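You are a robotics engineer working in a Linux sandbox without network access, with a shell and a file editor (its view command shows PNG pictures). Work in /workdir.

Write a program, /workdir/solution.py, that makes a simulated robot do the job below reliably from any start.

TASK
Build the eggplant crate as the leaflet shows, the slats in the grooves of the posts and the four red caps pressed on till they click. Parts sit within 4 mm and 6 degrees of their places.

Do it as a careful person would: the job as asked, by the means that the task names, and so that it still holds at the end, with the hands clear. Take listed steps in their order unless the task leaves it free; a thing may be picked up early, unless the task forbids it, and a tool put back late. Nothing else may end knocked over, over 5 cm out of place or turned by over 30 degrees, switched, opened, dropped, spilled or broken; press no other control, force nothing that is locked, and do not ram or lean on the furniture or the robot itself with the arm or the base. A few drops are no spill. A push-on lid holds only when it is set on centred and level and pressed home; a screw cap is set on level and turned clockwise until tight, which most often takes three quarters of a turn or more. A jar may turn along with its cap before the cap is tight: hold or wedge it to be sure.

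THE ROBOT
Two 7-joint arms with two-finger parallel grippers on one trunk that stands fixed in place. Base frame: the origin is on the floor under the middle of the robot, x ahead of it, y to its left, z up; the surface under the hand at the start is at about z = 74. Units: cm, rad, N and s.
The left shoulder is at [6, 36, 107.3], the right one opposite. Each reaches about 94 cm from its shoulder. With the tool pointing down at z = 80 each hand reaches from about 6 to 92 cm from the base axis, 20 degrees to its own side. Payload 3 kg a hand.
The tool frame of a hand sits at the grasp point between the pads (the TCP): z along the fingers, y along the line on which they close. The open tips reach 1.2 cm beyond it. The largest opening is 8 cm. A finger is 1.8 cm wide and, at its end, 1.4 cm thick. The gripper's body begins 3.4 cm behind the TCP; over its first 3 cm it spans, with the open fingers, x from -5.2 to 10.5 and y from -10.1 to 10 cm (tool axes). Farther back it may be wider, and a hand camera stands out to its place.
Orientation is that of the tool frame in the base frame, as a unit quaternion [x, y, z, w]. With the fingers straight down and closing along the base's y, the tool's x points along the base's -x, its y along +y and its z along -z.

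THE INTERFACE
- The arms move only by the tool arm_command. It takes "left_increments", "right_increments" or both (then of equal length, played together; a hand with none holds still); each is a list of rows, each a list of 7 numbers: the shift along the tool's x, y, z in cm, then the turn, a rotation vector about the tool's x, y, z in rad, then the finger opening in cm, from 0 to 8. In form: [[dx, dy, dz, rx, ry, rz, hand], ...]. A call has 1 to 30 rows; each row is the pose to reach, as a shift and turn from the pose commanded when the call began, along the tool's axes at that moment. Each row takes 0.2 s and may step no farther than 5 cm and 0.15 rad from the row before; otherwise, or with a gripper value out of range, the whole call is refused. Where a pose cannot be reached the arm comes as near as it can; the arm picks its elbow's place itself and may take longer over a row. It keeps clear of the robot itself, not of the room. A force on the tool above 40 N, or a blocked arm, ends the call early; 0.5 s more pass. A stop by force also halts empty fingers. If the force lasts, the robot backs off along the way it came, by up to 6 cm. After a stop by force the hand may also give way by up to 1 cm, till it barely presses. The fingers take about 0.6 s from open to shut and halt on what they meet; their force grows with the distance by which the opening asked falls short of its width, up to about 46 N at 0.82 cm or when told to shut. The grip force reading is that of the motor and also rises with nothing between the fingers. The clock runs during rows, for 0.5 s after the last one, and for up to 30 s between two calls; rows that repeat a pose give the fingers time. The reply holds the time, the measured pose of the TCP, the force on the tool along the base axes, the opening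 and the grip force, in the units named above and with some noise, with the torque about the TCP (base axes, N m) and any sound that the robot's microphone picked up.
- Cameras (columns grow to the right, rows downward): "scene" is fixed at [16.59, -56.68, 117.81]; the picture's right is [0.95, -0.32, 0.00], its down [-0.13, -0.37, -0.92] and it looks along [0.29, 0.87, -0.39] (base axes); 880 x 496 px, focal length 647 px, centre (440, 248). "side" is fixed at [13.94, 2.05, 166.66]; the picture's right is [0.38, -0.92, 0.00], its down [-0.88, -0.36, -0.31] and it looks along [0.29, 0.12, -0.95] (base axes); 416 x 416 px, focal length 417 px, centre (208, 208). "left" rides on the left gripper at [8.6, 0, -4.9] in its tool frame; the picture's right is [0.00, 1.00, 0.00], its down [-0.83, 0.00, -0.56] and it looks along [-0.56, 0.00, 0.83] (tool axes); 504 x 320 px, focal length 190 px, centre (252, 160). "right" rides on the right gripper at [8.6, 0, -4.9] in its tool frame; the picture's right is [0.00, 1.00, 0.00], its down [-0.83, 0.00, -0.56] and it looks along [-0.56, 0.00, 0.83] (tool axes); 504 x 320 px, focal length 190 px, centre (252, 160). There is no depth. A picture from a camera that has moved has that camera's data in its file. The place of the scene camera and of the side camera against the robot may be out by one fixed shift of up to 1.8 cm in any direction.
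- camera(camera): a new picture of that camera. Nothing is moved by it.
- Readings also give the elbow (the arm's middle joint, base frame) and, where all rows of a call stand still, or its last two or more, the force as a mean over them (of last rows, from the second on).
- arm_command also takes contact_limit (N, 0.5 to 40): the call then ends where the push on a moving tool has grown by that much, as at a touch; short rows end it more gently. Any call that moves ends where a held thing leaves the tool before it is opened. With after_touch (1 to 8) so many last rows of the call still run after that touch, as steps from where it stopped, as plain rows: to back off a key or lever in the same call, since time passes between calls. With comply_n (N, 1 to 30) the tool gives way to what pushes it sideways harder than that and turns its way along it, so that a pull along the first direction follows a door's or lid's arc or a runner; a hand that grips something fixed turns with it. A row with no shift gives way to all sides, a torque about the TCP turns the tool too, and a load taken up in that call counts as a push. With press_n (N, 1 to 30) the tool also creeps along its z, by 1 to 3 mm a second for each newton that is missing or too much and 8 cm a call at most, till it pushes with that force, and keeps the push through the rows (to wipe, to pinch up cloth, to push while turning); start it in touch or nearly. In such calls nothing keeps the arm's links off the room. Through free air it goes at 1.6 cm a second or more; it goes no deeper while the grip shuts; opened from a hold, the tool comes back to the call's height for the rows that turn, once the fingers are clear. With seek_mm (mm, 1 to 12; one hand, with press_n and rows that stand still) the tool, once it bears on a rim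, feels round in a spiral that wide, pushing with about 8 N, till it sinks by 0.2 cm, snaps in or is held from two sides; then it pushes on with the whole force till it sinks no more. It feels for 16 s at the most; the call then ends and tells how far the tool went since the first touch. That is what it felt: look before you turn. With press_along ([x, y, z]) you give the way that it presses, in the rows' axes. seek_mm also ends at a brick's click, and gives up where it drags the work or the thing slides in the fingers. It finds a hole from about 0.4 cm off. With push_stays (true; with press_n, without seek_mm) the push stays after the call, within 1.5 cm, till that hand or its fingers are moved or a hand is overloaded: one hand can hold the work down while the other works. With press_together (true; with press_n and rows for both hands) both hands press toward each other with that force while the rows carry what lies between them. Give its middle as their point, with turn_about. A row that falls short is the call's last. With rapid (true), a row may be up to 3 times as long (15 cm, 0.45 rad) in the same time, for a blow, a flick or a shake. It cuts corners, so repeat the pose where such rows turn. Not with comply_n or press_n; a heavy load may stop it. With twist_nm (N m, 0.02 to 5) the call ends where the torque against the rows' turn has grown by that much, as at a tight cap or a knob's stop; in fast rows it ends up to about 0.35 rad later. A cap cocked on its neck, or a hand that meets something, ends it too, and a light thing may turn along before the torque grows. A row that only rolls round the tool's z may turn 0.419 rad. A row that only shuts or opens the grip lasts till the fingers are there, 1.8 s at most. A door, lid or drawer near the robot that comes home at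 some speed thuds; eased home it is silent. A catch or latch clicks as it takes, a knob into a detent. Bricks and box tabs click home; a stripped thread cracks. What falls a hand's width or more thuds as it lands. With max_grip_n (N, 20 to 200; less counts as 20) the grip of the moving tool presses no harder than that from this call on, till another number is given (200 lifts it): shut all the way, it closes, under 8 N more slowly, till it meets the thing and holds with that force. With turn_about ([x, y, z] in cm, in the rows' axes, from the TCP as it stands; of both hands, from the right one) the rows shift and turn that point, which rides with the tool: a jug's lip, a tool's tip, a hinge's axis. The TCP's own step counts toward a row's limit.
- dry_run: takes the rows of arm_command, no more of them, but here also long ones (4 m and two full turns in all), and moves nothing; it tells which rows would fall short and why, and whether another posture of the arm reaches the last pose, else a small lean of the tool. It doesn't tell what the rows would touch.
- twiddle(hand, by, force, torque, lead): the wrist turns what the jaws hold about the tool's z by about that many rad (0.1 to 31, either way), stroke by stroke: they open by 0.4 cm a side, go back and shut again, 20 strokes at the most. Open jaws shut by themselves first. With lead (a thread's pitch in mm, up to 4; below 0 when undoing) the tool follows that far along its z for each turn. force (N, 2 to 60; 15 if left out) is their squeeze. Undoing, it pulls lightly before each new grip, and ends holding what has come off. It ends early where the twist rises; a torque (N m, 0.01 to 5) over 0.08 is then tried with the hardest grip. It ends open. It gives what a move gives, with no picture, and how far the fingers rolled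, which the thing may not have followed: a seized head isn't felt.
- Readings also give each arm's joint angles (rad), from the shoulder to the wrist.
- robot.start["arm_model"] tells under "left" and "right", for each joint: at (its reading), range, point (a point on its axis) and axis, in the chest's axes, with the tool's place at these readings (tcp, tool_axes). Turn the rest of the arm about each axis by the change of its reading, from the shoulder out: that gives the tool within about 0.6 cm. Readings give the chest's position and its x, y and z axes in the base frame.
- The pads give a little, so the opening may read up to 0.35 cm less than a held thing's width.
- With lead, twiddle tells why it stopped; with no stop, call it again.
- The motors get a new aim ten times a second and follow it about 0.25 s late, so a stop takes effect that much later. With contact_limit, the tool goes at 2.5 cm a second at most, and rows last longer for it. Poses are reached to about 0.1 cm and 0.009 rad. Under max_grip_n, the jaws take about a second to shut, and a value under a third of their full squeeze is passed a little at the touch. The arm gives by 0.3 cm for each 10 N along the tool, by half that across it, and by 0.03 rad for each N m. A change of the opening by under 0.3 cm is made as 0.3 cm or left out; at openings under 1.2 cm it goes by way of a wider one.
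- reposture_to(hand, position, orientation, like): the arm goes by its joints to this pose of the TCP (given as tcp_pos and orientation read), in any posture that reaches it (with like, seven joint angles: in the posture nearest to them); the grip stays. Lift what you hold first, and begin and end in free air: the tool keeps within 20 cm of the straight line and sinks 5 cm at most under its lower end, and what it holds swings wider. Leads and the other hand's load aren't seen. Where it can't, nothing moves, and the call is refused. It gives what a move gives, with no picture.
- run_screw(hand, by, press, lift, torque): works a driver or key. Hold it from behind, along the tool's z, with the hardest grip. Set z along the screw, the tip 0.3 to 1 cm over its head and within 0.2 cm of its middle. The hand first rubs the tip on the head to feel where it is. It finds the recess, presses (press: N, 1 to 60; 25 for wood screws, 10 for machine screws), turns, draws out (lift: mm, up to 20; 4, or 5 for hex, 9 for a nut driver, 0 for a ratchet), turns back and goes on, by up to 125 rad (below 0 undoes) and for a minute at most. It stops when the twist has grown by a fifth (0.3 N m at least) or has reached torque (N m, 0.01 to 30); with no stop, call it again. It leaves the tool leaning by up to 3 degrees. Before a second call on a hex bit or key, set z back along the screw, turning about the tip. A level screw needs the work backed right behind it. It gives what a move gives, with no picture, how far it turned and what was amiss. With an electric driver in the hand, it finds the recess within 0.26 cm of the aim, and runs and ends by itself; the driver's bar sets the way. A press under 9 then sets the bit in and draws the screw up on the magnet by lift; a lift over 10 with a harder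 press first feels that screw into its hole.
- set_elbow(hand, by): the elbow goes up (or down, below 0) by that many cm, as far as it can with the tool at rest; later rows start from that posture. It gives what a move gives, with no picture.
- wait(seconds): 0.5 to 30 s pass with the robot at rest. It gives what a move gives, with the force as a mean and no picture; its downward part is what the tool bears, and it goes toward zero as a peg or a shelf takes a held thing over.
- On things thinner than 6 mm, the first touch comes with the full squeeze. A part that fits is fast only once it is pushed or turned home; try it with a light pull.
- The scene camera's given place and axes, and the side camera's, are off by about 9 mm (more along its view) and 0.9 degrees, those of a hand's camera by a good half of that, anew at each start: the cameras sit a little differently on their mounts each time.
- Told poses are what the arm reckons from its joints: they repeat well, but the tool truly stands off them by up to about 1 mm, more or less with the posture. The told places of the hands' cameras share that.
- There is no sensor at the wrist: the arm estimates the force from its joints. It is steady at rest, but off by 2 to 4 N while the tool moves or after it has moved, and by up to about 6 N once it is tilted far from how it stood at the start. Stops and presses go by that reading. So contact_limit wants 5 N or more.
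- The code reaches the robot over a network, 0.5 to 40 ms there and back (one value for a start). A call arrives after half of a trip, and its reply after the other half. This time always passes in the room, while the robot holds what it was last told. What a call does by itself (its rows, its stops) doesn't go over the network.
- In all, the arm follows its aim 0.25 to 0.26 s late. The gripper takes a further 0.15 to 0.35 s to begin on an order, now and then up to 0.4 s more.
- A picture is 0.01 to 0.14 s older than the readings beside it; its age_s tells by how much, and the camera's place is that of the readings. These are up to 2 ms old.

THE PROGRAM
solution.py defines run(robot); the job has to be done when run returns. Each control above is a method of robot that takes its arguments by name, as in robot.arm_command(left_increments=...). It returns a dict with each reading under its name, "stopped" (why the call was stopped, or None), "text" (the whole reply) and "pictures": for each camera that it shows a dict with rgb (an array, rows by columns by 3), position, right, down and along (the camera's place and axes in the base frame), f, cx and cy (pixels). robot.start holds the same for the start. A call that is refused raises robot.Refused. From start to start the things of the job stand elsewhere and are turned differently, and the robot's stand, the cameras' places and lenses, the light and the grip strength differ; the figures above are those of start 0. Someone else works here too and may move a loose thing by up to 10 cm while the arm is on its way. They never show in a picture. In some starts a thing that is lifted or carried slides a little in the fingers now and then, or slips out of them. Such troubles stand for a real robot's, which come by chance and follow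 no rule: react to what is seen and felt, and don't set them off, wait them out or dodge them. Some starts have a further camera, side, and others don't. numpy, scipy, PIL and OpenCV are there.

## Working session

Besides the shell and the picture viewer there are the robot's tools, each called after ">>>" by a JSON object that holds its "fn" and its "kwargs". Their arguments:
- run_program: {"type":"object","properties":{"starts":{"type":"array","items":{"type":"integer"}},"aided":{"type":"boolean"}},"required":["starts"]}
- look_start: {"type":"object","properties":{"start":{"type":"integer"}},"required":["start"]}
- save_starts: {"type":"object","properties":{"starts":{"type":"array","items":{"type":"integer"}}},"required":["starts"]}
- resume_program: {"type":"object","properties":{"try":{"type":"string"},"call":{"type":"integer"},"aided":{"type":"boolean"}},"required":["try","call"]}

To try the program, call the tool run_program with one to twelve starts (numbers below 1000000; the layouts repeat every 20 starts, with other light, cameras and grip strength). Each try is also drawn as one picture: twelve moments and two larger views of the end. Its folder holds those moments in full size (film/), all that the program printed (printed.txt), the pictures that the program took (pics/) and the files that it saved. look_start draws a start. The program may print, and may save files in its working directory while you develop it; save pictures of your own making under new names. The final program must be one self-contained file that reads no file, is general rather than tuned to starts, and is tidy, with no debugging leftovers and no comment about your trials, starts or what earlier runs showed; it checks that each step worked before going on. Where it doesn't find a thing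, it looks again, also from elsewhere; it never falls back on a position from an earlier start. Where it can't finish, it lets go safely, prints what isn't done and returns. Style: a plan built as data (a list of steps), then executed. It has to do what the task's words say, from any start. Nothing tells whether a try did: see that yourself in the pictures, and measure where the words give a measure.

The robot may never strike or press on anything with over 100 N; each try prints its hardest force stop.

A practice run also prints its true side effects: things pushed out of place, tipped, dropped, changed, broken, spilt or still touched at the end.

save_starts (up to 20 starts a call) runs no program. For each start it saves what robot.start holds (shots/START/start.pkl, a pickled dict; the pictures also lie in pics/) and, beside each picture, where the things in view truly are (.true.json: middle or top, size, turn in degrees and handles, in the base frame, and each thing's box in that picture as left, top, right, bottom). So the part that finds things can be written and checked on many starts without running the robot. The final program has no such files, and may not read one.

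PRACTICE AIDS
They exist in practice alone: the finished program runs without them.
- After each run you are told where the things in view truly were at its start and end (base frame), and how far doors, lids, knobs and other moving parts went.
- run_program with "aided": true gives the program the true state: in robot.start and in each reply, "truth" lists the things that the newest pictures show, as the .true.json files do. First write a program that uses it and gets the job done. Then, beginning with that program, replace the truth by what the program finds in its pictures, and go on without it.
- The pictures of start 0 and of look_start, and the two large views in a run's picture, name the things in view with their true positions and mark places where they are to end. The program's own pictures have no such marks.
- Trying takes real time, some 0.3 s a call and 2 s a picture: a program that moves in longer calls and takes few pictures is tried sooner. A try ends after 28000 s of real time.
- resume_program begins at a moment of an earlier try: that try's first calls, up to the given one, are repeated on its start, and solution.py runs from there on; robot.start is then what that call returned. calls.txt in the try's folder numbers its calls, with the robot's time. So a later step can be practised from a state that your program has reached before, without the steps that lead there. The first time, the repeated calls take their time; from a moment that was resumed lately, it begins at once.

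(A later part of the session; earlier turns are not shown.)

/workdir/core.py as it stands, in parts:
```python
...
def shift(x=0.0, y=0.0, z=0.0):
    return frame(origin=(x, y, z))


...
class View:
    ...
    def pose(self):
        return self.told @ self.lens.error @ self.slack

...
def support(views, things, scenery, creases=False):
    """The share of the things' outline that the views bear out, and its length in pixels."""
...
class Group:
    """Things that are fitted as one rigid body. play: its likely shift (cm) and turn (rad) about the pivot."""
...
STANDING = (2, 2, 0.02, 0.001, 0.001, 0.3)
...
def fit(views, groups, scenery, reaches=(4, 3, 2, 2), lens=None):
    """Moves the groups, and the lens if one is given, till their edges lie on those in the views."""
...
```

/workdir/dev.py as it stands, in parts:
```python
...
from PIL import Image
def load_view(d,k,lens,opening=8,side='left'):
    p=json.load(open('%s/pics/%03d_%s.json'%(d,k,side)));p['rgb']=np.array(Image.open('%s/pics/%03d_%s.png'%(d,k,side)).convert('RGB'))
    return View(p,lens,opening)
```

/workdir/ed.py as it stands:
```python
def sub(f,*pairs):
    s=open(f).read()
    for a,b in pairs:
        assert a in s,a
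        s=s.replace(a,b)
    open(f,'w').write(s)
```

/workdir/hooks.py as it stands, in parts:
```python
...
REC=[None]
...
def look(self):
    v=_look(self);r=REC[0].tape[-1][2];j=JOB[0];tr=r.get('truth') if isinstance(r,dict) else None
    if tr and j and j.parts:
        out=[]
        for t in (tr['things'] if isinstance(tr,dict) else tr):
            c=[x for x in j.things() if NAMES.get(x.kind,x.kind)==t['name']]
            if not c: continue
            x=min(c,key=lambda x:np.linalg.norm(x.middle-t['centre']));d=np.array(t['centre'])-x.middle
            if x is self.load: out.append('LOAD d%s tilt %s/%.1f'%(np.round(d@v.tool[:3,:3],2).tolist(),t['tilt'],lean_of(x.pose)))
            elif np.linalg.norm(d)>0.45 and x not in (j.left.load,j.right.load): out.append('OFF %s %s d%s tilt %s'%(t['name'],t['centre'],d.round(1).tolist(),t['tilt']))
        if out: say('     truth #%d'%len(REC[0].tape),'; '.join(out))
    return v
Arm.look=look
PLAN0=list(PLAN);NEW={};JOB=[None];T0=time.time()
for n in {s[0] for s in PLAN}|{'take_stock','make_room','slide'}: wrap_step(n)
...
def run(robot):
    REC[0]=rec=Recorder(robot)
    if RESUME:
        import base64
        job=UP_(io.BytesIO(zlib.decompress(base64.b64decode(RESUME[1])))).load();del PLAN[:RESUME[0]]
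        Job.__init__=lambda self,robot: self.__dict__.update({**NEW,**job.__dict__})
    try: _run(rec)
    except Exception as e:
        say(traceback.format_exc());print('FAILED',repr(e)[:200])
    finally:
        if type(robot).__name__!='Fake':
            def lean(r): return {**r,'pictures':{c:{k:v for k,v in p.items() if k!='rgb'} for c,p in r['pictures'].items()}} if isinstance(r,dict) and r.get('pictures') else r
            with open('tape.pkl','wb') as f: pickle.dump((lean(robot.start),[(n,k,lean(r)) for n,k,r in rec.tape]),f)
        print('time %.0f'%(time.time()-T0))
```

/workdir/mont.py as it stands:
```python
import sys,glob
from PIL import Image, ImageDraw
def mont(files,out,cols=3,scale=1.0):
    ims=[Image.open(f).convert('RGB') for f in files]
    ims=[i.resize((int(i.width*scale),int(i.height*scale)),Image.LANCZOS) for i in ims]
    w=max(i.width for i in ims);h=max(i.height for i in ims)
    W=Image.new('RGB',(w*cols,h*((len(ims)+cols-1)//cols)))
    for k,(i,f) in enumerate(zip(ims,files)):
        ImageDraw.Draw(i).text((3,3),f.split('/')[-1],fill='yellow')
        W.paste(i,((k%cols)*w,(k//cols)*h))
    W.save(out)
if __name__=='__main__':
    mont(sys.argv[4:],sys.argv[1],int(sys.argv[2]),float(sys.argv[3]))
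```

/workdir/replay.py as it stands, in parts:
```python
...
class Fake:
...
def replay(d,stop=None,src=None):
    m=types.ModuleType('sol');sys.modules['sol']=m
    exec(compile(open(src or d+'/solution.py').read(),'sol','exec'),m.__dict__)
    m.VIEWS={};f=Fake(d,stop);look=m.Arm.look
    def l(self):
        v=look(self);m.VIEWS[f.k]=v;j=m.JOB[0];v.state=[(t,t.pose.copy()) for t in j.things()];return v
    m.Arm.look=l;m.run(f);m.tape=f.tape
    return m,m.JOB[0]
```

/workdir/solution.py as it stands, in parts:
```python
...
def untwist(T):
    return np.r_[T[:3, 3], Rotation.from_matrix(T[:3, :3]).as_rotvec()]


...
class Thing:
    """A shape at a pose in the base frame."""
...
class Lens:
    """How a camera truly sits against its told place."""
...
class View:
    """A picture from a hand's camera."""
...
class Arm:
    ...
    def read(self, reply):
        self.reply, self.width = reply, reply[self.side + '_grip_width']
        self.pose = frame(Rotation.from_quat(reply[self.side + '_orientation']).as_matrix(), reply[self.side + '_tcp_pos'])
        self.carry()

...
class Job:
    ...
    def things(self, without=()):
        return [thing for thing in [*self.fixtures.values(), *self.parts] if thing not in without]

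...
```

```bash
cd /workdir; cat > sm.sh <<'E'
#!/bin/bash
# sm.sh RUNGLOB : the notable lines of each log
for d in runs/$1*; do echo "## $d $(grep -c '^==' $d/log.txt) steps, last: $(grep '^==' $d/log.txt | tail -1)"; awk '/^==/{s=$0} /!!|OFF|stopped|sound|click|thud|Error|choose: none/{if(s!=p)print s; p=s; print}' $d/log.txt | sed -E 's/, /,/g; s/ err \[[^]]*\]//; s/; the commanded pose.*one//; s/ ey [-0-9]+//' | cut -c1-${3:-170} | head -${2:-25}; done
E
chmod +x sm.sh; ./sm.sh 012
```

```text
## runs/012_start7 20 steps, last: == fit_part ('cap', -1, -1) #230 t 600
== survey #0 t 0
     truth #7 OFF crate floor [52.2,19.3,75.6] d[0.5,0.1,0.0] tilt 0; OFF long slat [43.8,42.2,77.0] d[0.5,0.1,0.0] tilt 0; OFF long slat [43.7,38.8,77.0] d[0.5,0.1,0.0] 
     truth #9 OFF crate floor [52.2,19.3,75.6] d[0.5,0.1,0.0] tilt 0; OFF long slat [43.8,42.2,77.0] d[0.5,0.1,0.0] tilt 0; OFF long slat [43.7,38.8,77.0] d[0.5,0.1,0.0] 
     truth #12 OFF crate floor [52.2,19.3,75.6] d[0.5,0.1,0.0] tilt 0; OFF long slat [43.8,42.2,77.0] d[0.5,0.1,0.0] tilt 0; OFF long slat [43.7,38.8,77.0] d[0.5,0.1,0.0]
     truth #14 OFF crate floor [52.2,19.3,75.6] d[0.5,0.1,0.0] tilt 0; OFF long slat [43.8,42.2,77.0] d[0.5,0.1,0.0] tilt 0; OFF long slat [43.7,38.8,77.0] d[0.5,0.1,0.0]
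     truth #16 OFF crate floor [52.2,19.3,75.6] d[0.5,0.1,0.0] tilt 0; OFF long slat [43.8,42.2,77.0] d[0.5,0.1,0.0] tilt 0; OFF long slat [43.7,38.8,77.0] d[0.5,0.1,0.0]
     truth #18 OFF crate floor [52.2,19.3,75.6] d[0.5,0.1,0.0] tilt 0; OFF long slat [43.8,42.2,77.0] d[0.5,0.1,0.0] tilt 0; OFF long slat [43.7,38.8,77.0] d[0.5,0.1,0.0]
     truth #20 OFF crate floor [52.2,19.3,75.6] d[0.5,0.1,0.0] tilt 0; OFF long slat [43.8,42.2,77.0] d[0.5,0.1,0.0] tilt 0; OFF long slat [43.7,38.8,77.0] d[0.5,0.1,0.0]
     truth #22 OFF crate floor [52.2,19.3,75.6] d[0.5,0.1,0.0] tilt 0; OFF long slat [43.8,42.2,77.0] d[0.5,0.1,0.0] tilt 0; OFF long slat [43.7,38.8,77.0] d[0.5,0.1,0.0]
== fit_part ('short slat',1,0) #127 t 315
  #136 l [61.68,20.98,84.49,-91.46,-0.89,0.42] w 0.7 F [-1.0,0.0,-0.1] {'contact_limit': 7} stopped in row 17 (left hand): the force on the tool changed by as much as was
     truth #139 OFF short slat [61.7,17.9,81.7] d[0.1,-1.0,3.7] tilt 61
== fit_part ('short slat',-1,1) #139 t 365
     truth #141 OFF short slat [61.7,17.9,81.7] d[0.0,-1.0,3.7] tilt 61
     truth #146 LOAD d[0.0,0.05,-0.08] tilt 1/0.5; OFF short slat [61.7,17.9,81.7] d[0.0,-1.0,3.7] tilt 61
  #148 l [42.7,19.32,83.54,-91.11,9.49,0.31] w 0.7 F [-1.26,-0.89,1.24] {'contact_limit': 7} stopped in row 19 (left hand): the force on the tool changed by as much as wa
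     truth #151 OFF short slat [61.7,17.9,81.7] d[0.0,-1.0,3.7] tilt 61
== fit_part ('short slat',1,1) #151 t 406
     truth #153 OFF short slat [61.7,17.9,81.7] d[0.0,-1.0,3.7] tilt 61
     truth #158 LOAD d[-0.0,0.03,-0.04] tilt 0/0.3; OFF short slat [62.1,17.9,81.7] d[0.4,-1.0,3.7] tilt 61
  #160 l [61.56,19.04,87.37,-91.8,10.63,-0.09] w 0.7 F [0.5,-0.6,-0.7] {'contact_limit': 7} stopped in row 11 (left hand): the force on the tool changed by as much as was
     truth #163 LOAD d[-0.46,0.02,-0.21] tilt 21/0.1; OFF short slat [62.2,18.3,81.4] d[0.6,-0.6,3.4] tilt 51
  #165 l [61.61,18.34,87.45,-91.79,15.94,0.08] w 0.7 F [0.6,-0.9,-0.1] {'contact_limit': 7} stopped in row 13 (left hand): the force on the tool changed by as much as was
     truth #168 OFF short slat [60.5,17.6,81.8] d[-1.1,-1.4,-0.6] tilt 68; OFF short slat [62.3,18.7,81.3] d[0.7,-0.3,-1.1] tilt 49
== return_divider #168 t 469
## runs/012_start8 6 steps, last: == fit_part ('post', -1, -1) #38 t 100
== survey #0 t 0
     truth #7 OFF crate floor [72.6,14.5,75.6] d[0.1,-0.8,0.0] tilt 0; OFF corner post [56.0,23.9,80.1] d[0.3,-0.7,0.0] tilt 0; OFF corner post [55.6,18.6,80.1] d[0.2,-0.
     truth #9 OFF crate floor [72.6,14.5,75.6] d[0.1,-0.8,0.0] tilt 0; OFF corner post [56.0,23.9,80.1] d[0.3,-0.7,0.0] tilt 0; OFF corner post [55.6,18.6,80.1] d[0.2,-0.
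     truth #12 OFF crate floor [72.6,14.5,75.6] d[0.1,-0.8,0.0] tilt 0; OFF corner post [56.0,23.9,80.1] d[0.3,-0.7,0.0] tilt 0; OFF corner post [55.6,18.6,80.1] d[0.2,-0
     truth #14 OFF crate floor [72.6,14.5,75.6] d[0.1,-0.8,0.0] tilt 0; OFF corner post [56.0,23.9,80.1] d[0.3,-0.7,0.0] tilt 0; OFF corner post [55.6,18.6,80.1] d[0.2,-0
     truth #16 OFF crate floor [72.6,14.5,75.6] d[0.1,-0.8,0.0] tilt 0; OFF corner post [56.0,23.9,80.1] d[0.3,-0.7,0.0] tilt 0; OFF corner post [55.6,18.6,80.1] d[0.2,-0
     truth #18 OFF crate floor [72.6,14.5,75.6] d[0.1,-0.8,0.0] tilt 0; OFF corner post [56.0,23.9,80.1] d[0.3,-0.7,0.0] tilt 0; OFF corner post [55.6,18.6,80.1] d[0.2,-0
     truth #20 OFF crate floor [72.6,14.5,75.6] d[0.1,-0.8,0.0] tilt 0; OFF corner post [56.0,23.9,80.1] d[0.3,-0.7,0.0] tilt 0; OFF corner post [55.6,18.6,80.1] d[0.2,-0
     truth #22 OFF crate floor [72.6,14.5,75.6] d[0.1,-0.8,0.0] tilt 0; OFF corner post [56.0,23.9,80.1] d[0.3,-0.7,0.0] tilt 0; OFF corner post [55.6,18.6,80.1] d[0.2,-0
     truth #24 OFF crate floor [72.6,14.5,75.6] d[0.1,-0.8,0.0] tilt 0; OFF corner post [56.0,23.9,80.1] d[0.3,-0.7,0.0] tilt 0; OFF corner post [55.6,18.6,80.1] d[0.2,-0
== fit_part ('post',-1,-1) #24 t 73
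     truth #26 OFF crate floor [72.6,14.5,75.6] d[0.0,-0.5,0.0] tilt 0; OFF long slat [65.8,41.4,77.0] d[0.4,-0.5,0.0] tilt 0; OFF short slat [74.8,-0.6,77.0] d[0.1,-0.5,
!! Trouble in fit_part the post rack is not where it was
== take_stock #26 t 84
     truth #29 OFF crate floor [72.6,14.5,75.6] d[0.0,-0.5,0.0] tilt 0; OFF corner post [56.0,23.9,80.1] d[0.5,-0.1,0.1] tilt 0; OFF long slat [65.8,41.4,77.0] d[0.4,-0.5
     truth #31 OFF crate floor [72.6,14.5,75.6] d[0.0,-0.5,0.0] tilt 0; OFF corner post [56.0,23.9,80.1] d[0.5,-0.1,0.1] tilt 0; OFF long slat [65.8,41.4,77.0] d[0.4,-0.5
== fit_part ('post',-1,-1) #31 t 90
     truth #33 OFF crate floor [72.6,14.5,75.6] d[0.0,-0.5,0.0] tilt 0; OFF corner post [56.0,23.9,80.1] d[0.5,-0.1,0.1] tilt 0; OFF long slat [65.8,41.4,77.0] d[0.4,-0.5
!! Trouble in fit_part the post rack is not where it was
== take_stock #33 t 94
     truth #36 OFF crate floor [72.6,14.5,75.6] d[0.0,-0.5,0.0] tilt 0; OFF long slat [65.8,41.4,77.0] d[0.4,-0.5,0.0] tilt 0; OFF short slat [74.8,-0.6,77.0] d[0.1,-0.5,
     truth #38 OFF crate floor [72.6,14.5,75.6] d[0.0,-0.5,0.0] tilt 0; OFF long slat [65.8,41.4,77.0] d[0.4,-0.5,0.0] tilt 0; OFF short slat [74.8,-0.6,77.0] d[0.1,-0.5,
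== fit_part ('post',-1,-1) #38 t 100
     truth #40 OFF crate floor [72.6,14.5,75.6] d[0.0,-0.5,0.0] tilt 0; OFF long slat [65.8,41.4,77.0] d[0.4,-0.5,0.0] tilt 0; OFF short slat [74.8,-0.6,77.0] d[0.1,-0.5,
!! Trouble in fit_part the post rack is not where it was
## runs/012_start9 4 steps, last: == take_stock #40 t 119
== survey #0 t 0
     truth #7 OFF long slat [60.0,55.5,77.0] d[-0.5,-0.1,0.0] tilt 0
     truth #9 OFF long slat [60.0,55.5,77.0] d[-0.5,-0.1,0.0] tilt 0
     truth #12 OFF long slat [60.0,55.5,77.0] d[-0.5,-0.1,0.0] tilt 0
     truth #14 OFF long slat [60.0,55.5,77.0] d[-0.5,-0.1,0.0] tilt 0
     truth #16 OFF long slat [60.0,55.5,77.0] d[-0.5,-0.1,0.0] tilt 0
     truth #18 OFF long slat [60.0,55.5,77.0] d[-0.5,-0.1,0.0] tilt 0
     truth #20 OFF long slat [60.0,55.5,77.0] d[-0.5,-0.1,0.0] tilt 0
     truth #22 OFF long slat [60.0,55.5,77.0] d[-0.5,-0.1,0.0] tilt 0
== fit_part ('post',-1,1) #34 t 104
!! Trouble in fit_part the post slipped out of the fingers
== take_stock #40 t 119
     truth #43 OFF corner post [74.9,31.9,81.4] d[-2.1,-1.6,-2.5] tilt 0
     truth #45 OFF corner post [74.9,31.9,81.4] d[-2.1,-1.6,-2.5] tilt 0
     truth #47 OFF corner post [74.9,31.9,81.4] d[-2.1,-1.6,-2.5] tilt 0
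     truth #49 OFF corner post [74.9,31.9,81.4] d[-2.1,-1.6,-2.5] tilt 0
     truth #52 OFF corner post [74.9,31.9,81.4] d[-2.1,-1.6,-2.5] tilt 0
!! Trouble in take_stock the post is lost
```

```bash
cd /workdir && python - <<'E'
from ed import sub
sub('hooks.py',("    if tr and j and j.parts:","    if tr and j and any(t.kind=='cap' for t in j.parts):"),
("elif np.linalg.norm(d)>0.45 and x not in (j.left.load,j.right.load): out.append(","elif np.linalg.norm(d)>0.45 and x not in (j.left.load,j.right.load) and all(np.linalg.norm(np.subtract(t['centre'],o))>0.5 for o in TOLD): TOLD.append(t['centre']);out.append("),
("PLAN0=list","TOLD=[];PLAN0=list"))
E
sed 's/\], /] /; s/, /,/g; s/; the commanded.*one//; s/ ey [-0-9]*//; s/; OFF.*//' runs/012_start7/log.txt | grep -v "truth #[0-9]* OFF" > /tmp/l7; sed -n "/short slat',1,0/,/short slat',-1,1/p" /tmp/l7 | cut -c1-200;  sed -n "/('divider',/,\$p" /tmp/l7 | head -52| cut -c1-220
```

```text
== fit_part ('short slat',1,0) #127 t 315
   choose short slat (50.98 -11.95 74.77|-1.8 0.0 0.1) grip (-2.00 0.00 3.37|0.0 5.0 0.0) 5.2s
  #128 l [48.99,-11.9,82.97,-1.71,5.05,0.15] err [0.01,-0.01,0.02] w 1.9 F [-0.25,-0.53,-2.01]  
     fit #129 short rack 4 v1 (51.20 -8.83 73.97|-1.8 -0.0 -0.0) d [0.12 -0.26 -0.00|-0.0 -0.0 0.0] sup 0.90 1735 
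     best short slat (51.09 -12.23 74.77|-1.7 -0.1 0.1) d [-0.00 -0.02 0.00|-0.0 -0.0 0.1] 0.88
  #130 l [49.18,-12.24,78.13,-1.71,5.05,0.15] err [0.05,-0.06,-0.01] w 1.9 F [-1.81,-0.36,-1.65] {'contact_limit': 8} 
  #131 l [49.18,-12.24,78.13,-1.71,5.05,0.15] err [0.05,-0.06,-0.01] w 0.7 F [-1.79,-0.3,-1.55]  
  #132 l [49.12,-12.26,80.65,-1.71,5.05,0.15] err [-0.01,-0.08,0.01] w 0.7 F [-0.41,0.74,-1.62]  
  #133 l [61.69,20.82,90.07,-91.05,5.19,0.11] err [-0.03,-0.04,0.02] w 0.7 F [-0.68,-0.01,-1.43]  
     truth #134 LOAD d[-0.08,-0.01,-0.01] tilt 0/0.2
     fit #134 floor 8 v1 (52.15 19.18 73.98|-1.5 -0.1 -0.0) d [-0.03 -0.01 -0.00|0.0 -0.0 -0.0] sup 0.81 2664 
     fit #134 post 1 v1 (61.47 12.69 75.79|88.7 0.2 -0.1) d [-0.00 0.02 0.00|-0.0 -0.0 0.5] sup 1.00 32 
     fit #134 post 1 v1 (61.79 25.14 75.79|178.8 0.1 0.1) d [0.00 0.00 0.00|-0.0 0.0 0.4] sup 0.88 255 
     fit #134 short slat 1 v1 (61.60 18.83 86.69|-90.9 0.0 0.1) d [-0.05 -0.01 -0.00|0.0 -0.0 -0.0] sup 0.81 282 
     best short slat (61.61 19.11 86.59|-90.9 5.2 0.1) d [-0.23 -0.01 -0.10|-0.0 5.1 -0.0] 0.75
  #135 l [61.81,20.94,89.09,-91.94,-0.0,-0.16] err [0.04,-0.05,0.01] w 0.7 F [-0.64,0.71,-1.07]  
  #136 l [61.68,20.98,84.49,-91.46,-0.89,0.42] err [0.04,0.01,5.01] w 0.7 F [-1.0,0.0,-0.1] {'contact_limit': 7} stopped in row 17 (left hand): the force on the tool changed by as much as was asked; t
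  #137 l [61.62,20.92,84.39,-91.46,-0.24,0.41] err [-0.06,-0.06,-0.1] w 1.9 F [-0.45,-0.03,-0.04]  
  #138 l [61.65,20.88,90.18,-91.46,-0.24,0.41] err [-0.03,-0.1,-0.11] w 1.9 F [0.5,-0.5,-2.33]  
     fit #139 floor 8 v1 (52.20 19.19 73.97|-1.5 -0.1 0.0) d [0.04 0.01 -0.01|0.0 -0.0 0.0] sup 0.83 2867 
     fit #139 short slat 1 v1 (61.70 18.93 75.79|-93.5 -0.0 0.0) d [0.00 0.07 0.00|-0.1 0.0 -2.1] sup 0.67 144 
== fit_part ('short slat',-1,1) #139 t 365
== fit_part ('divider',) #200 t 542
   choose divider (50.90 -15.48 75.40|-1.6 -0.2 -0.3) grip (0.00 0.00 7.54|0.0 10.0 0.0) 0.3s
  #201 l [50.69,-15.48,87.81,-1.85,9.87,-0.16] err [-0.19,-0.04,-0.13] w 1.9 F [-0.51,0.24,-1.31]  
     fit #202 short rack 2 v1 (51.17 -8.86 73.96|-1.6 -0.1 -0.0) d [0.09 -0.25 -0.00|-0.0 -0.0 -0.0] sup 0.77 1221 
     best divider (50.98 -15.70 75.40|-0.9 -0.2 -0.6) d [-0.00 0.03 -0.00|-0.3 -0.0 0.7] 0.70
  #203 l [51.1,-15.57,82.94,-1.08,9.64,-0.55] err [-0.13,0.01,-0.13] w 1.9 F [0.31,0.45,-0.66] {'contact_limit': 8} 
  #204 l [51.1,-15.57,82.94,-1.08,9.64,-0.55] err [-0.13,0.01,-0.13] w 0.62 F [0.33,0.55,-0.47]  
  #205 l [51.02,-15.58,85.45,-1.08,9.64,-0.55] err [-0.21,-0.0,-0.12] w 0.62 F [-0.48,0.3,-0.74]  
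  #206 l [52.06,19.03,94.17,-91.84,9.9,0.33] err [-0.11,-0.04,-0.05] w 0.62 F [-1.02,-0.12,-1.94]  
     fit #207 floor 13 v1 (52.18 19.19 73.99|-1.5 -0.2 -0.0) d [-0.02 -0.02 0.01|0.0 -0.0 -0.0] sup 0.73 3194 
     fit #207 divider 1 v1 (52.09 19.18 86.65|-91.8 0.1 0.5) d [0.02 0.02 0.00|-0.0 0.0 0.0] sup 0.63 354 
  #208 l [52.2,19.05,93.3,-91.28,9.99,0.3] err [-0.09,-0.05,-0.05] w 0.62 F [0.32,0.14,-1.08]  
  #209 l [52.15,19.02,91.42,-91.37,9.66,0.13] err [-0.08,-0.06,8.05] w 0.62 F [0.9,0.0,-0.4] {'contact_limit': 7} stopped in row 11 (left hand): the force on the tool changed by as much as was asked; the commanded pose n
  #210 l [52.15,19.01,91.42,-91.37,9.66,0.13] err [0.0,-0.01,0.0] w 2.03 F [0.97,0.13,-0.31]  
  #211 l [52.14,19.01,97.47,-91.37,9.66,0.13] err [-0.01,-0.01,0.05] w 2.03 F [-1.27,0.15,-0.78]  
     fit #212 floor 13 v1 (52.18 19.15 73.99|-1.4 -0.2 0.0) d [-0.00 -0.04 0.00|0.0 0.0 0.1] sup 0.62 2860 
     fit #212 divider 1 v1 (52.19 19.19 75.79|-91.6 -0.0 0.1) d [0.00 0.01 0.00|-0.0 0.0 -0.1] sup 0.65 208 
== restore_racks #212 t 564
== fit_part ('cap',-1,-1) #212 t 564
   choose cap (32.53 -6.80 74.00|42.4 -0.0 0.0) grip (0.00 0.00 1.59|-90.0 10.0 0.0) 0.3s
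  #213 l [32.41,-6.7,79.96,-47.75,10.18,-0.24] err [-0.12,0.1,0.07] w 4.63 F [-1.11,-0.81,0.34]  
     fit #214 cap 1 v1 (32.52 -6.78 74.00|41.8 -0.0 0.1) d [0.00 0.02 -0.00|0.1 -0.0 -0.5] sup 0.81 189 
  #215 l [32.61,-6.76,75.62,-48.26,10.23,-0.18] err [-0.1,0.1,0.1] w 4.63 F [-1.38,0.04,-1.2] {'contact_limit': 8} 
  #216 l [32.61,-6.75,75.62,-48.26,10.23,-0.18] err [-0.1,0.11,0.1] w 3.06 F [-1.45,0.1,-1.08]  
  #217 l [32.58,-6.75,78.1,-48.26,10.23,-0.18] err [-0.13,0.11,0.08] w 3.06 F [0.25,-1.1,-1.8]  
  #218 l [42.49,13.12,88.33,-90.98,10.23,-0.09] err [-0.02,0.05,0.05] w 3.06 F [0.75,-1.7,-0.58]  
     fit #219 floor 14 v1 (52.18 19.22 73.99|-1.3 -0.1 0.0) d [0.00 0.07 0.00|0.0 0.0 0.2] sup 0.54 2412 
     fit #219 post 1 v1 (42.57 13.16 75.77|-0.7 -0.2 0.2) d [0.01 -0.01 0.00|0.0 -0.0 -0.0] sup 0.64 149 
     fit #219 cap 1 v1 (42.43 13.11 86.75|-0.9 0.0 -0.0) d [0.01 -0.02 -0.02|-0.0 -0.0 0.0] sup 0.69 194 
  #220 l [42.59,13.17,87.34,-90.97,10.71,0.07] err [-0.03,0.09,0.04] w 3.06 F [0.74,-0.07,-0.78]  
  #221 l [42.55,13.03,86.54,-90.38,10.06,0.29] err [-0.04,0.03,0.32] w 3.06 F [0.1,-0.2,0.8] {'contact_limit': 7} stopped in row 9 (left hand): the force on the tool changed by as much as was asked; the commanded pose no
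  #222 l [42.61,13.1,86.39,-90.39,10.14,0.21] err [0.06,0.07,-0.15] w 3.06 F [-3.98,2.63,24.06] {'press_n': 25} heard: snap
  #223 l [42.68,13.13,86.37,-90.4,10.3,0.05] err [0.13,0.1,-0.17] w 4.65 F [0.36,0.11,-0.51]  
  #224 l [42.56,13.18,90.83,-90.37,10.14,0.37] err [0.01,0.15,-1.01] w 4.65 F [0.53,0.76,-2.24]  
     fit #225 floor 14 v1 (52.21 19.15 73.99|-1.3 -0.1 0.0) d [0.02 -0.07 0.00|0.0 0.0 -0.0] sup 0.49 2595 
!! Trouble in fit_part the floor is not where it was
== take_stock #225 t 595
  #226 l [42.59,13.18,100.0,-90.37,10.14,0.37] err [0.03,0.0,0.0] w 4.65 F [-0.33,-0.92,-1.0]  
  #227 l [44.01,18.07,110.01,0.0,20.04,0.0] err [0.01,0.07,0.01] w 8.0 F [-1.44,-1.43,-1.18]  
  #229 l [60.01,18.06,109.94,-0.13,15.17,-0.13] err [0.01,0.06,-0.06] w 8.0 F [-1.05,0.19,-1.27]  
== fit_part ('cap',-1,-1) #230 t 600
   choose cap (42.55 13.13 84.67|-0.7 -0.2 0.2) grip (0.00 0.00 1.59|0.0 10.0 0.0) 0.4s
  #231 l [42.53,13.13,90.55,-0.79,9.87,0.16] err [-0.01,0.0,-0.0] w 4.6 F [-0.41,-0.66,-1.16]  
     fit #232 cap 1 v1 (42.66 13.15 84.67|-1.3 -0.2 0.2) d [0.11 0.02 0.00|0.0 -0.0 -0.6] sup 0.89 189 
  #233 l [42.74,13.12,86.27,-1.24,9.99,0.24] err [0.02,-0.01,0.02] w 4.6 F [0.54,1.1,-1.18] {'contact_limit': 8} 
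  #234 l [42.74,13.12,86.27,-1.24,9.99,0.24] err [0.02,-0.01,0.02] w 3.06 F [0.44,1.04,-1.13]  
  #235 l [42.66,13.13,88.7,-1.25,9.99,0.12] err [-0.06,-0.0,-0.05] w 3.06 F [-0.53,-0.06,-2.0]  
  #236 l [42.65,13.1,88.3,-0.79,9.99,0.16] err [-0.0,0.04,0.03] w 3.06 F [-1.17,-0.18,-2.26]  
     fit #237 floor 14 v1 (52.20 19.13 73.99|-1.6 -0.1 0.0) d [-0.00 -0.02 -0.00|-0.0 -0.0 -0.3] sup 0.45 1727 
!! Trouble in fit_part the floor is not where it was
Traceback (most recent call last):
  File "solution.py",line 1270,in run
```

```bash
cd /workdir && sed 's/\], /] /; s/, /,/g; s/; the commanded.*one//; s/ ey [-0-9]*//; s/; OFF.*//' runs/012_start9/log.txt | grep -v "truth #[0-9]* OFF" | sed -n "/post',-1,1/,/take_stock/p" | cut -c1-200; sed 's/\], /] /; s/, /,/g; s/; the commanded.*one//; s/ ey [-0-9]*//; s/; OFF.*//' runs/012_start8/log.txt | grep -v "truth #[0-9]* OFF" | head -42 | cut -c1-170
```

```text
== fit_part ('post',-1,1) #34 t 104
   choose post (52.25 17.39 75.94|-179.6 0.0 -0.1) grip (0.00 0.00 8.37|90.0 5.0 0.0) 0.5s
  #35 l [52.22,17.32,89.94,-89.6,5.11,-0.06] err [-0.02,-0.06,0.02] w 3.99 F [-1.1,0.02,0.99]  
     fit #36 post rack 4 v1 (52.24 25.52 74.00|0.3 -0.1 0.0) d [0.03 0.03 0.01|0.0 -0.0 -0.1] sup 0.94 861 
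     best post (52.24 17.43 75.95|-179.4 -0.0 -0.2) d [0.01 -0.02 -0.00|-0.1 -0.1 0.3] 0.89
  #37 l [52.33,17.34,84.35,-89.6,5.11,-0.06] err [-0.0,-0.11,0.02] w 3.99 F [-0.87,0.06,2.95] {'contact_limit': 8} 
  #38 l [52.33,17.34,84.35,-89.11,5.11,-0.04] err [-0.0,-0.11,0.02] w 2.4 F [-0.68,-0.05,3.38]  
  #39 l [52.31,17.39,86.87,-89.11,5.11,-0.04] err [-0.02,-0.06,0.04] w 2.4 F [-0.62,-0.91,0.35]  
!! Trouble in fit_part the post slipped out of the fingers
== take_stock #40 t 119
== survey #0 t 0
  #1 r [39.99,-39.98,108.01,0.0,0.0,0.0] err [-0.01,0.02,0.01] w 8.0 F [-0.69,-0.43,0.04]  
  #2 l [43.99,17.95,109.98,-0.14,19.81,-0.14] err [-0.01,-0.05,-0.02] w 8.0 F [0.45,-0.75,0.34]  
  #4 l [60.01,17.98,109.96,-0.24,14.93,-0.03] err [0.01,-0.02,-0.04] w 8.0 F [1.54,-1.33,-0.39]  
  #6 l [68.73,15.27,87.26,-0.23,0.0,0.0] err [0.01,0.02,-0.03] w 8.0 F [0.6,-0.49,-0.38]  
  #8 l [73.28,17.24,87.61,70.11,25.1,0.25] err [0.03,-0.07,-0.03] w 8.0 F [0.36,-2.8,-0.06]  
  #11 l [72.56,18.99,87.32,-90.08,0.0,0.0] err [0.06,-0.04,0.03] w 8.0 F [-0.58,-1.73,0.43]  
  #13 l [70.31,15.28,87.63,-179.85,25.18,0.15] err [0.01,0.03,-0.01] w 8.0 F [-0.66,1.47,-0.8]  
  #15 l [75.17,17.92,87.29,-135.08,-0.04,0.11] err [0.0,0.0,0.0] w 8.0 F [0.06,0.25,-0.35]  
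  #17 l [69.09,14.5,87.4,-44.89,29.89,0.45] err [-0.03,-0.02,0.0] w 8.0 F [2.01,0.65,0.01]  
  #19 l [64.45,37.28,89.69,-20.35,15.04,-0.13] err [0.01,-0.02,-0.01] w 8.0 F [1.36,-0.08,-0.18]  
  #21 l [67.7,-0.42,89.68,-20.23,15.15,-0.14] err [0.0,-0.01,-0.02] w 8.0 F [0.94,0.5,0.0]  
  #23 l [54.41,16.78,89.63,-20.35,15.15,-0.15] err [-0.03,-0.02,-0.07] w 8.0 F [0.82,-0.68,0.2]  
     fit #24 floor 1 v11 (72.57 15.01 73.97|-87.9 0.0 0.1) d [0.24 0.06 -0.03|0.1 0.0 -0.9] sup 0.65 12795 lens [0.13 -0.11 0.58|-0.4 -0.3 0.3]
     best long rack (65.41 36.84 73.97|1.1 -0.0 0.0) d [0.16 -0.16 -0.03|0.0 -0.0 1.1] 0.59
     best short rack (73.95 -6.89 73.98|-6.7 0.0 -0.0) d [0.21 -0.12 -0.02|-0.0 0.0 -0.7] 0.66
     best post rack (55.22 15.63 73.99|-3.5 -0.1 -0.0) d [0.02 -0.87 -0.01|-0.0 -0.1 -0.5] 0.45
     fit #24 leaflet 1 v11 (88.53 8.16 73.97|12.3 0.1 0.0) d [0.20 -0.39 -0.03|0.0 0.1 0.3] sup 0.81 2029 
     best long slat (65.44 41.90 74.77|1.1 0.1 -0.0) d [0.13 -0.04 0.00|-0.1 0.1 -0.0] 0.81
     best long slat (65.45 38.51 74.77|1.1 -0.1 0.3) d [0.08 -0.03 -0.00|0.2 -0.1 -0.0] 0.67
     best long slat (65.46 35.16 74.76|1.1 0.0 1.0) d [0.02 0.02 -0.01|1.0 0.0 -0.0] 0.66
     best long slat (65.46 31.74 74.75|1.1 -0.1 0.6) d [-0.05 0.01 -0.02|0.5 -0.0 0.0] 0.56
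     best short slat (74.65 -0.13 74.78|-6.8 -0.0 -0.4) d [-0.09 -0.00 0.00|-0.4 -0.0 -0.1] 0.59
     best short slat (74.28 -3.48 74.78|-6.8 0.0 -0.2) d [-0.07 0.02 -0.00|-0.1 0.0 -0.2] 0.64
     best short slat (73.88 -6.86 74.78|-6.8 0.0 -0.2) d [-0.07 0.02 -0.00|-0.2 -0.0 -0.1] 0.72
     best short slat (73.60 -10.28 74.78|-6.6 0.2 -0.3) d [0.05 -0.01 -0.00|-0.3 0.2 0.1] 0.72
     best divider (73.23 -13.64 74.78|-7.3 -0.0 -0.2) d [0.07 0.02 -0.00|-0.2 -0.0 -0.7] 0.61
     best post (55.65 23.70 75.94|-5.0 -0.0 0.0) d [-0.06 -0.03 0.00|0.0 0.1 -1.5] 0.53
     best post (55.52 18.27 75.94|-94.7 -0.2 0.2) d [0.14 -0.05 0.00|0.0 -0.3 -91.2] 0.57
     best post (55.09 13.02 75.95|177.4 0.1 -0.3) d [0.03 0.08 0.01|0.0 0.5 -179.1] 0.31
     best post (54.78 7.65 75.95|177.1 0.1 0.1) d [0.05 0.11 0.00|0.1 -0.1 -179.4] 0.46
     best cap (50.52 7.27 74.14|8.3 -1.0 0.1) d [-0.10 -0.21 0.04|0.2 -1.0 8.3] 0.75
     best cap (50.47 7.38 74.39|7.7 -0.0 0.0) d [-0.04 0.12 -0.00|0.0 -0.0 -0.6] 0.66
     best cap (52.13 37.35 73.90|51.4 -1.2 -1.5) d [0.22 0.06 -0.20|-0.9 -1.8 51.4] 0.73
     best cap (52.13 37.35 74.00|51.0 -0.0 -0.0) d [0.01 -0.00 -0.00|-0.0 -0.0 -0.3] 0.69
     best cap (54.66 -0.66 73.87|24.5 -1.1 -0.4) d [0.19 -0.24 -0.23|-0.2 -1.2 24.5] 0.81
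     best cap (54.67 -0.66 74.00|24.2 -0.0 0.0) d [0.01 -0.00 0.00|0.0 -0.0 -0.3] 0.79
     best cap (76.35 48.83 74.17|14.3 -0.5 1.4) d [0.10 0.02 0.07|1.5 -0.3 14.3] 0.87
     best cap (76.49 48.89 74.00|13.5 -0.0 0.0) d [0.14 0.02 0.00|0.0 -0.0 -0.8] 0.86
== fit_part ('post',-1,-1) #24 t 73
   choose post (55.52 18.27 75.94|-94.7 -0.2 0.2) grip (0.00 0.00 8.37|0.0 5.0 0.0) 0.6s
  #25 l [55.5,18.32,89.87,-94.61,5.21,0.28] err [0.01,0.02,-0.05] w 4.0 F [-0.24,-0.08,-0.75]  
```

```bash
cd /workdir && python - <<'E'
import pickle,numpy as np
def ex(r): return [l for l in r['text'].split('\n') if not l.startswith(('right','chest','left_joint','left_elbow','left joints','left_wrist','left_orient'))]
s,t=pickle.load(open('runs/012_start7/tape.pkl','rb'))
for k in (221,222,223,224): print(k,np.round(t[k-1][1]['left_increments'][-1],2),ex(t[k-1][2]))
s,t=pickle.load(open('runs/012_start9/tape.pkl','rb'))
print(np.round(t[39][1]['left_increments'],1)[:,:3].tolist(),ex(t[39][2]))
for k in range(20):
    st=pickle.load(open(f'shots/{k}/start.pkl','rb'));p=st['pictures']['scene']
    print(k,np.round(p['position']),np.round(p['along'],2),round(p['f']),p['rgb'].shape[:2],'side' in st['pictures'],end=' | ' if k%2==0 else '\n')
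E
ls runs/012_start7/film
```

```text
221 [-0.28 -0.04  1.04 -0.   -0.01 -0.01  0.  ] ['clock: 481.3', 'left_tcp_pos: [42.55, 13.03, 86.54]', 'left_ft_force: [0.1, -0.2, 0.8]', 'left_grip_width: 3.06', 'left_gripper_force: 34.8', "stopped in row 9 (left hand): the force on the tool changed by as much as was asked; the commanded pose now lies on the row's line, as far along as the tool got"]
222 [-0.  0.  0.  0. -0. -0.  0.] ['clock: 484.2', 'left_tcp_pos: [42.61, 13.1, 86.39]', 'left_ft_force: [-4.4, 2.8, 26.2]', 'left_mean force: [-3.98, 2.63, 24.06]', 'left_grip_width: 3.06', 'left_gripper_force: 35.3', 'heard: snap']
223 [-0.   0.   0.   0.  -0.  -0.   4.6] ['clock: 486.6', 'left_tcp_pos: [42.68, 13.13, 86.37]', 'left_ft_force: [0.4, -0.2, -0.8]', 'left_mean force: [0.36, 0.11, -0.51]', 'left_grip_width: 4.65', 'left_gripper_force: 0.2']
224 [ 0.93  0.03 -5.22  0.    0.   -0.    4.6 ] ['clock: 488.3', 'left_tcp_pos: [42.56, 13.18, 90.83]', 'left_ft_force: [0.3, 0.5, -2.3]', 'left_mean force: [0.53, 0.76, -2.24]', 'left_grip_width: 4.65', 'left_gripper_force: 0.0']
[[0.2, -0.0, -1.8], [0.2, -0.0, -1.8], [2.1, 3.1, -1.6], [4.1, 6.2, -1.4], [6.0, 9.3, -1.2], [8.0, 12.4, -1.1], [10.0, 15.5, -0.9], [11.9, 18.6, -0.7], [13.9, 21.7, -0.5], [15.9, 24.7, -0.4], [15.9, 24.7, -0.4], [15.7, 24.7, 1.3], [15.7, 24.7, 1.3], [15.7, 24.7, 1.3], [15.7, 24.7, 1.3]] ['clock: 98.7', 'left_tcp_pos: [77.01, 33.47, 88.18]', 'left_ft_force: [-1.0, -1.3, 3.8]', 'left_grip_width: 0.0', 'left_gripper_force: 32.8', 'stopped in row 13 (left hand): the held thing left the tool; the commanded pose is now the measured one']
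0 [ 17. -57. 118.] [ 0.29  0.87 -0.39] 647 (496, 880) True | 1 [ 33. -59. 124.] [ 0.05  0.87 -0.49] 624 (496, 880) True
2 [ 17. -48. 114.] [ 0.35  0.86 -0.38] 658 (496, 880) True | 3 [ 21. -53. 120.] [ 0.35  0.84 -0.42] 681 (496, 880) True
4 [ 10. -64. 118.] [ 0.49  0.8  -0.35] 681 (496, 880) True | 5 [ 16. -49. 119.] [ 0.34  0.84 -0.42] 619 (496, 880) True
6 [-21. -35. 111.] [ 0.77  0.55 -0.32] 645 (496, 880) True | 7 [ 17. -59. 105.] [ 0.4   0.89 -0.23] 681 (496, 880) True
8 [ 16. -55. 115.] [ 0.56  0.77 -0.3 ] 681 (496, 880) True | 9 [ 48. -47. 125.] [ 0.08  0.87 -0.49] 642 (496, 880) True
10 [  23. -100.  135.] [ 0.15  0.91 -0.39] 681 (496, 880) True | 11 [ -3. -70. 136.] [ 0.58  0.7  -0.42] 681 (496, 880) True
12 [ 13. -60. 107.] [ 0.45  0.86 -0.24] 681 (496, 880) True | 13 [ 32. -45. 120.] [ 0.28  0.86 -0.43] 625 (496, 880) True
14 [ 33. -62. 118.] [ 0.26  0.89 -0.38] 681 (496, 880) True | 15 [-11. -19. 122.] [ 0.78  0.47 -0.42] 681 (496, 880) True
16 [ 39. -59. 122.] [ 0.2   0.89 -0.4 ] 681 (496, 880) True | 17 [ 34. -59. 124.] [ 0.2   0.87 -0.45] 681 (496, 880) True
18 [ 37. -55. 116.] [ 0.19  0.91 -0.37] 670 (496, 880) True | 19 [ -7.   1. 148.] [ 0.61  0.1  -0.78] 404 (496, 880) True
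00_0s.png
01_38s.png
02_71s.png
03_95s.png
04_124s.png
05_148s.png
06_187s.png
07_224s.png
08_289s.png
09_362s.png
10_429s.png
11_509s.png
```

```bash
cd /workdir && python - <<'E'
from PIL import Image
from mont import mont
fs=['runs/012_start7/film/06_187s.png','runs/012_start7/film/07_224s.png','runs/012_start7/film/08_289s.png','runs/012_start7/film/11_509s.png']
print(Image.open(fs[0]).size)
mont(fs,'v/a.png',2,0.8)
E
```

```text
(640, 400)
```

View /workdir/v/a.png

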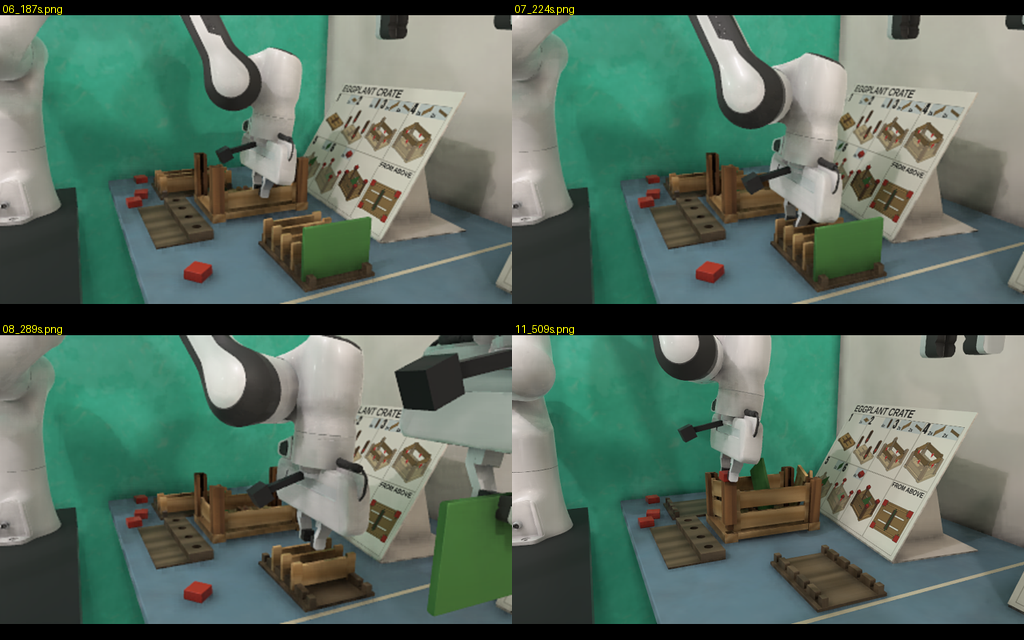

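```bash
cd /workdir && python - <<'E'
from ed import sub
sub('hooks.py',("    if tr and j and any(","""    if j:
        T=j.things();SNAPS[len(REC[0].tape)]=dict(side=self.side,lens=self.lens.error.copy(),width=self.width,hold=self.hold.copy(),load=T.index(self.load) if self.load else None,things=[(t.kind,t.pose.copy()) for t in T],wall=j.wall)
    if tr and j and any("""),("TOLD=[];","SNAPS={};TOLD=[];"),
("        print('time","            with open('snaps.pkl','wb') as f: pickle.dump(SNAPS,f)\n        print('time"))
s=open('dev.py').read()
s=s[:s.index('def load_view')]+'''import os
class Run:
    def __init__(s,d):
        s.d=d=glob.glob('runs/'+d+'*')[0];s.start,s.tape=pickle.load(open(d+'/tape.pkl','rb'))
        s.snaps=pickle.load(open(d+'/snaps.pkl','rb')) if os.path.exists(d+'/snaps.pkl') else {}
        files=sorted((f for f in glob.glob(d+'/pics/*.png') if not os.path.basename(f).startswith('000_')),key=lambda f:int(os.path.basename(f).split('_')[0]))
        s.calls=[k+1 for k,t in enumerate(s.tape) if t[0]=='camera'];s.files=dict(zip(s.calls,files[-len(s.calls):]))
    def view(s,k,lens=None):
        n=s.snaps.get(k,{});side=s.tape[k-1][1]['camera']
        p=dict(s.tape[k-1][2]['pictures'][side]);p['rgb']=np.array(Image.open(s.files[k]).convert('RGB'))
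        if lens is None: lens=Lens();lens.error=n.get('lens',np.eye(4))
        v=View(p,lens,n.get('width',8));v.truth=s.tape[k-1][2].get('truth');v.things=[Thing(*t) for t in n.get('things',[])]
        v.load=v.things[n['load']] if n.get('load') is not None else None;v.hold=n.get('hold');v.k=k
        return v
def P(T):
    return '(%.2f %.2f %.2f|%.1f %.1f %.1f)'%(*T[:3,3],*Rotation.from_matrix(T[:3,:3]).as_euler('ZYX',degrees=True))
def D(T):
    d=untwist(T);return '[%.2f %.2f %.2f|%.1f %.1f %.1f]'%(*d[:3],*np.degrees(d[3:]))
'''
open('dev.py','w').write(s)
E
cat > mksnap.py <<'E'
from replay import *
import replay as R
for d in sys.argv[1:]:
    m=types.ModuleType('sol');sys.modules['sol']=m
    exec(compile(open(d+'/solution.py').read(),'sol','exec'),m.__dict__)
    f=Fake(d);look=m.Arm.look;S={}
    def l(self):
        v=look(self);j=m.JOB[0];T=j.things()
        S[f.k]=dict(side=self.side,lens=self.lens.error.copy(),width=self.width,hold=self.hold.copy(),load=T.index(self.load) if self.load else None,things=[(t.kind,t.pose.copy()) for t in T],wall=j.wall)
        return v
    m.Arm.look=l;m.run(f);pickle.dump(S,open(d+'/snaps.pkl','wb'))
E
export OMP_NUM_THREADS=1 OPENBLAS_NUM_THREADS=1; (python mksnap.py runs/012_start7 &  python mksnap.py runs/010_start9 runs/012_start8; wait) 2>&1 | tail; grep -h "lens" runs/009*/log.txt runs/01[02]*/log.txt | cut -c1-170
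```

```text
FAILED Trouble('the floor is not where it was')
time 64
FAILED Trouble('no long slat can be taken')
time 55
FAILED Trouble('the post rack is not where it was')
time 30
     fit #20 floor 1 v9 (56.05 22.15 74.00|91.8 -0.0 -0.0) d [0.15 -0.30 0.00|-0.0 -0.0 1.8] sup 0.88 10484 lens [0.02 0.03 -0.68|-0.3 0.1 -0.4]
     fit #22 floor 1 v10 (69.54 24.90 74.00|-97.5 0.0 0.0) d [-0.15 0.02 -0.00|0.0 0.0 1.5] sup 0.85 10740 lens [-0.10 -0.36 -0.05|-0.4 0.0 -0.5]
     fit #123 short rack 5 v4 (56.71 3.00 74.00|-0.4 0.0 0.0) d [0.07 -0.01 -0.00|0.0 0.0 -0.1] sup 0.87 6295 lens [-0.38 0.05 -0.12|-0.6 0.2 -0.5]
     fit #22 floor 1 v10 (52.17 19.23 74.00|-1.8 -0.0 0.0) d [0.42 -0.02 0.00|-0.0 -0.0 -1.8] sup 0.87 11188 lens [0.24 0.01 0.55|-0.3 -0.4 0.5]
     fit #121 short rack 5 v4 (51.20 -8.81 73.99|-1.8 0.0 0.0) d [-0.01 0.05 -0.00|0.0 0.0 -0.0] sup 0.78 6253 lens [-0.01 0.22 -0.29|-0.3 -0.1 0.5]
     fit #24 floor 1 v11 (72.57 15.01 73.97|-87.9 0.0 0.1) d [0.24 0.06 -0.03|0.1 0.0 -0.9] sup 0.65 12795 lens [0.13 -0.11 0.58|-0.4 -0.3 0.3]
     fit #22 floor 1 v10 (69.55 24.89 74.00|-97.4 0.0 0.0) d [-0.14 0.03 -0.00|0.0 0.0 1.6] sup 0.86 10748 lens [-0.10 -0.36 -0.04|-0.4 0.0 -0.6]
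```

```bash
cd /workdir && cat > t16.py <<'E'
from dev import *
R=Run('012_start8')
ks=[k for k in R.calls if k<=24]
for off,reaches in [((0,0),(8,8,6,4,3,2)),((0,0),(10,10,8,8,6,6,4,4,3,2)),((0.6,0),(6,6,4,3,2)),((-0.6,0),(6,6,4,3,2)),((0,0.6),(6,6,4,3,2)),((0,-0.6),(6,6,4,3,2)),((0,-1.2),(6,6,4,3,2)),((0,0),(14,12,10,8,6,4,3,2))]:
    L=Lens();V=[R.view(k,L) for k in ks];T=V[-1].things;fl=T[0]
    fl.pose=shift(*off)@fl.pose;t=time.time();p=P(fl.pose)
    fit(V,[Group([fl],STANDING)],T,reaches,L)
    print(off,p,P(fl.pose),D(L.error),'%.2f'%support(V,[fl],T)[0],'%.2f'%support(V,[fl],T,True)[0],'%.1fs'%(time.time()-t))
E
python t16.py
```

```text
(0, 0) (72.50 15.25 74.00|-87.0 0.0 0.0) (72.57 15.01 73.97|-87.9 0.0 0.1) [0.13 -0.11 0.58|-0.4 -0.3 0.3] 0.65 0.68 1.4s
(0, 0) (72.50 15.25 74.00|-87.0 0.0 0.0) (72.59 14.75 73.98|-87.8 0.0 0.0) [-0.20 0.12 0.58|-0.2 -0.3 0.2] 0.73 0.77 2.1s
(0.6, 0) (73.10 15.25 74.00|-87.0 0.0 0.0) (72.80 15.03 73.98|-87.7 -0.0 0.1) [0.11 -0.08 0.54|-0.5 -0.3 0.1] 0.67 0.69 1.1s
(-0.6, 0) (71.90 15.25 74.00|-87.0 0.0 0.0) (71.94 15.09 73.99|-88.1 0.0 -0.0) [0.27 0.09 0.47|0.3 -0.5 0.5] 0.48 0.52 1.0s
(0, 0.6) (72.50 15.85 74.00|-87.0 0.0 0.0) (72.59 15.61 73.99|-87.9 -0.0 0.0) [0.08 0.12 0.50|-0.2 -0.4 0.3] 0.52 0.55 1.1s
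(0, -0.6) (72.50 14.65 74.00|-87.0 0.0 0.0) (72.58 14.66 74.00|-88.0 0.0 0.0) [0.01 0.11 0.50|-0.2 -0.5 0.4] 0.67 0.70 1.0s
(0, -1.2) (72.50 14.05 74.00|-87.0 0.0 0.0) (72.50 14.13 74.00|-87.8 0.0 0.0) [0.06 -0.06 0.46|-0.2 -0.4 0.2] 0.55 0.59 1.0s
(0, 0) (72.50 15.25 74.00|-87.0 0.0 0.0) (72.59 14.78 73.97|-87.7 0.0 0.0) [-0.20 0.10 0.59|-0.2 -0.3 0.1] 0.74 0.77 1.7s
```

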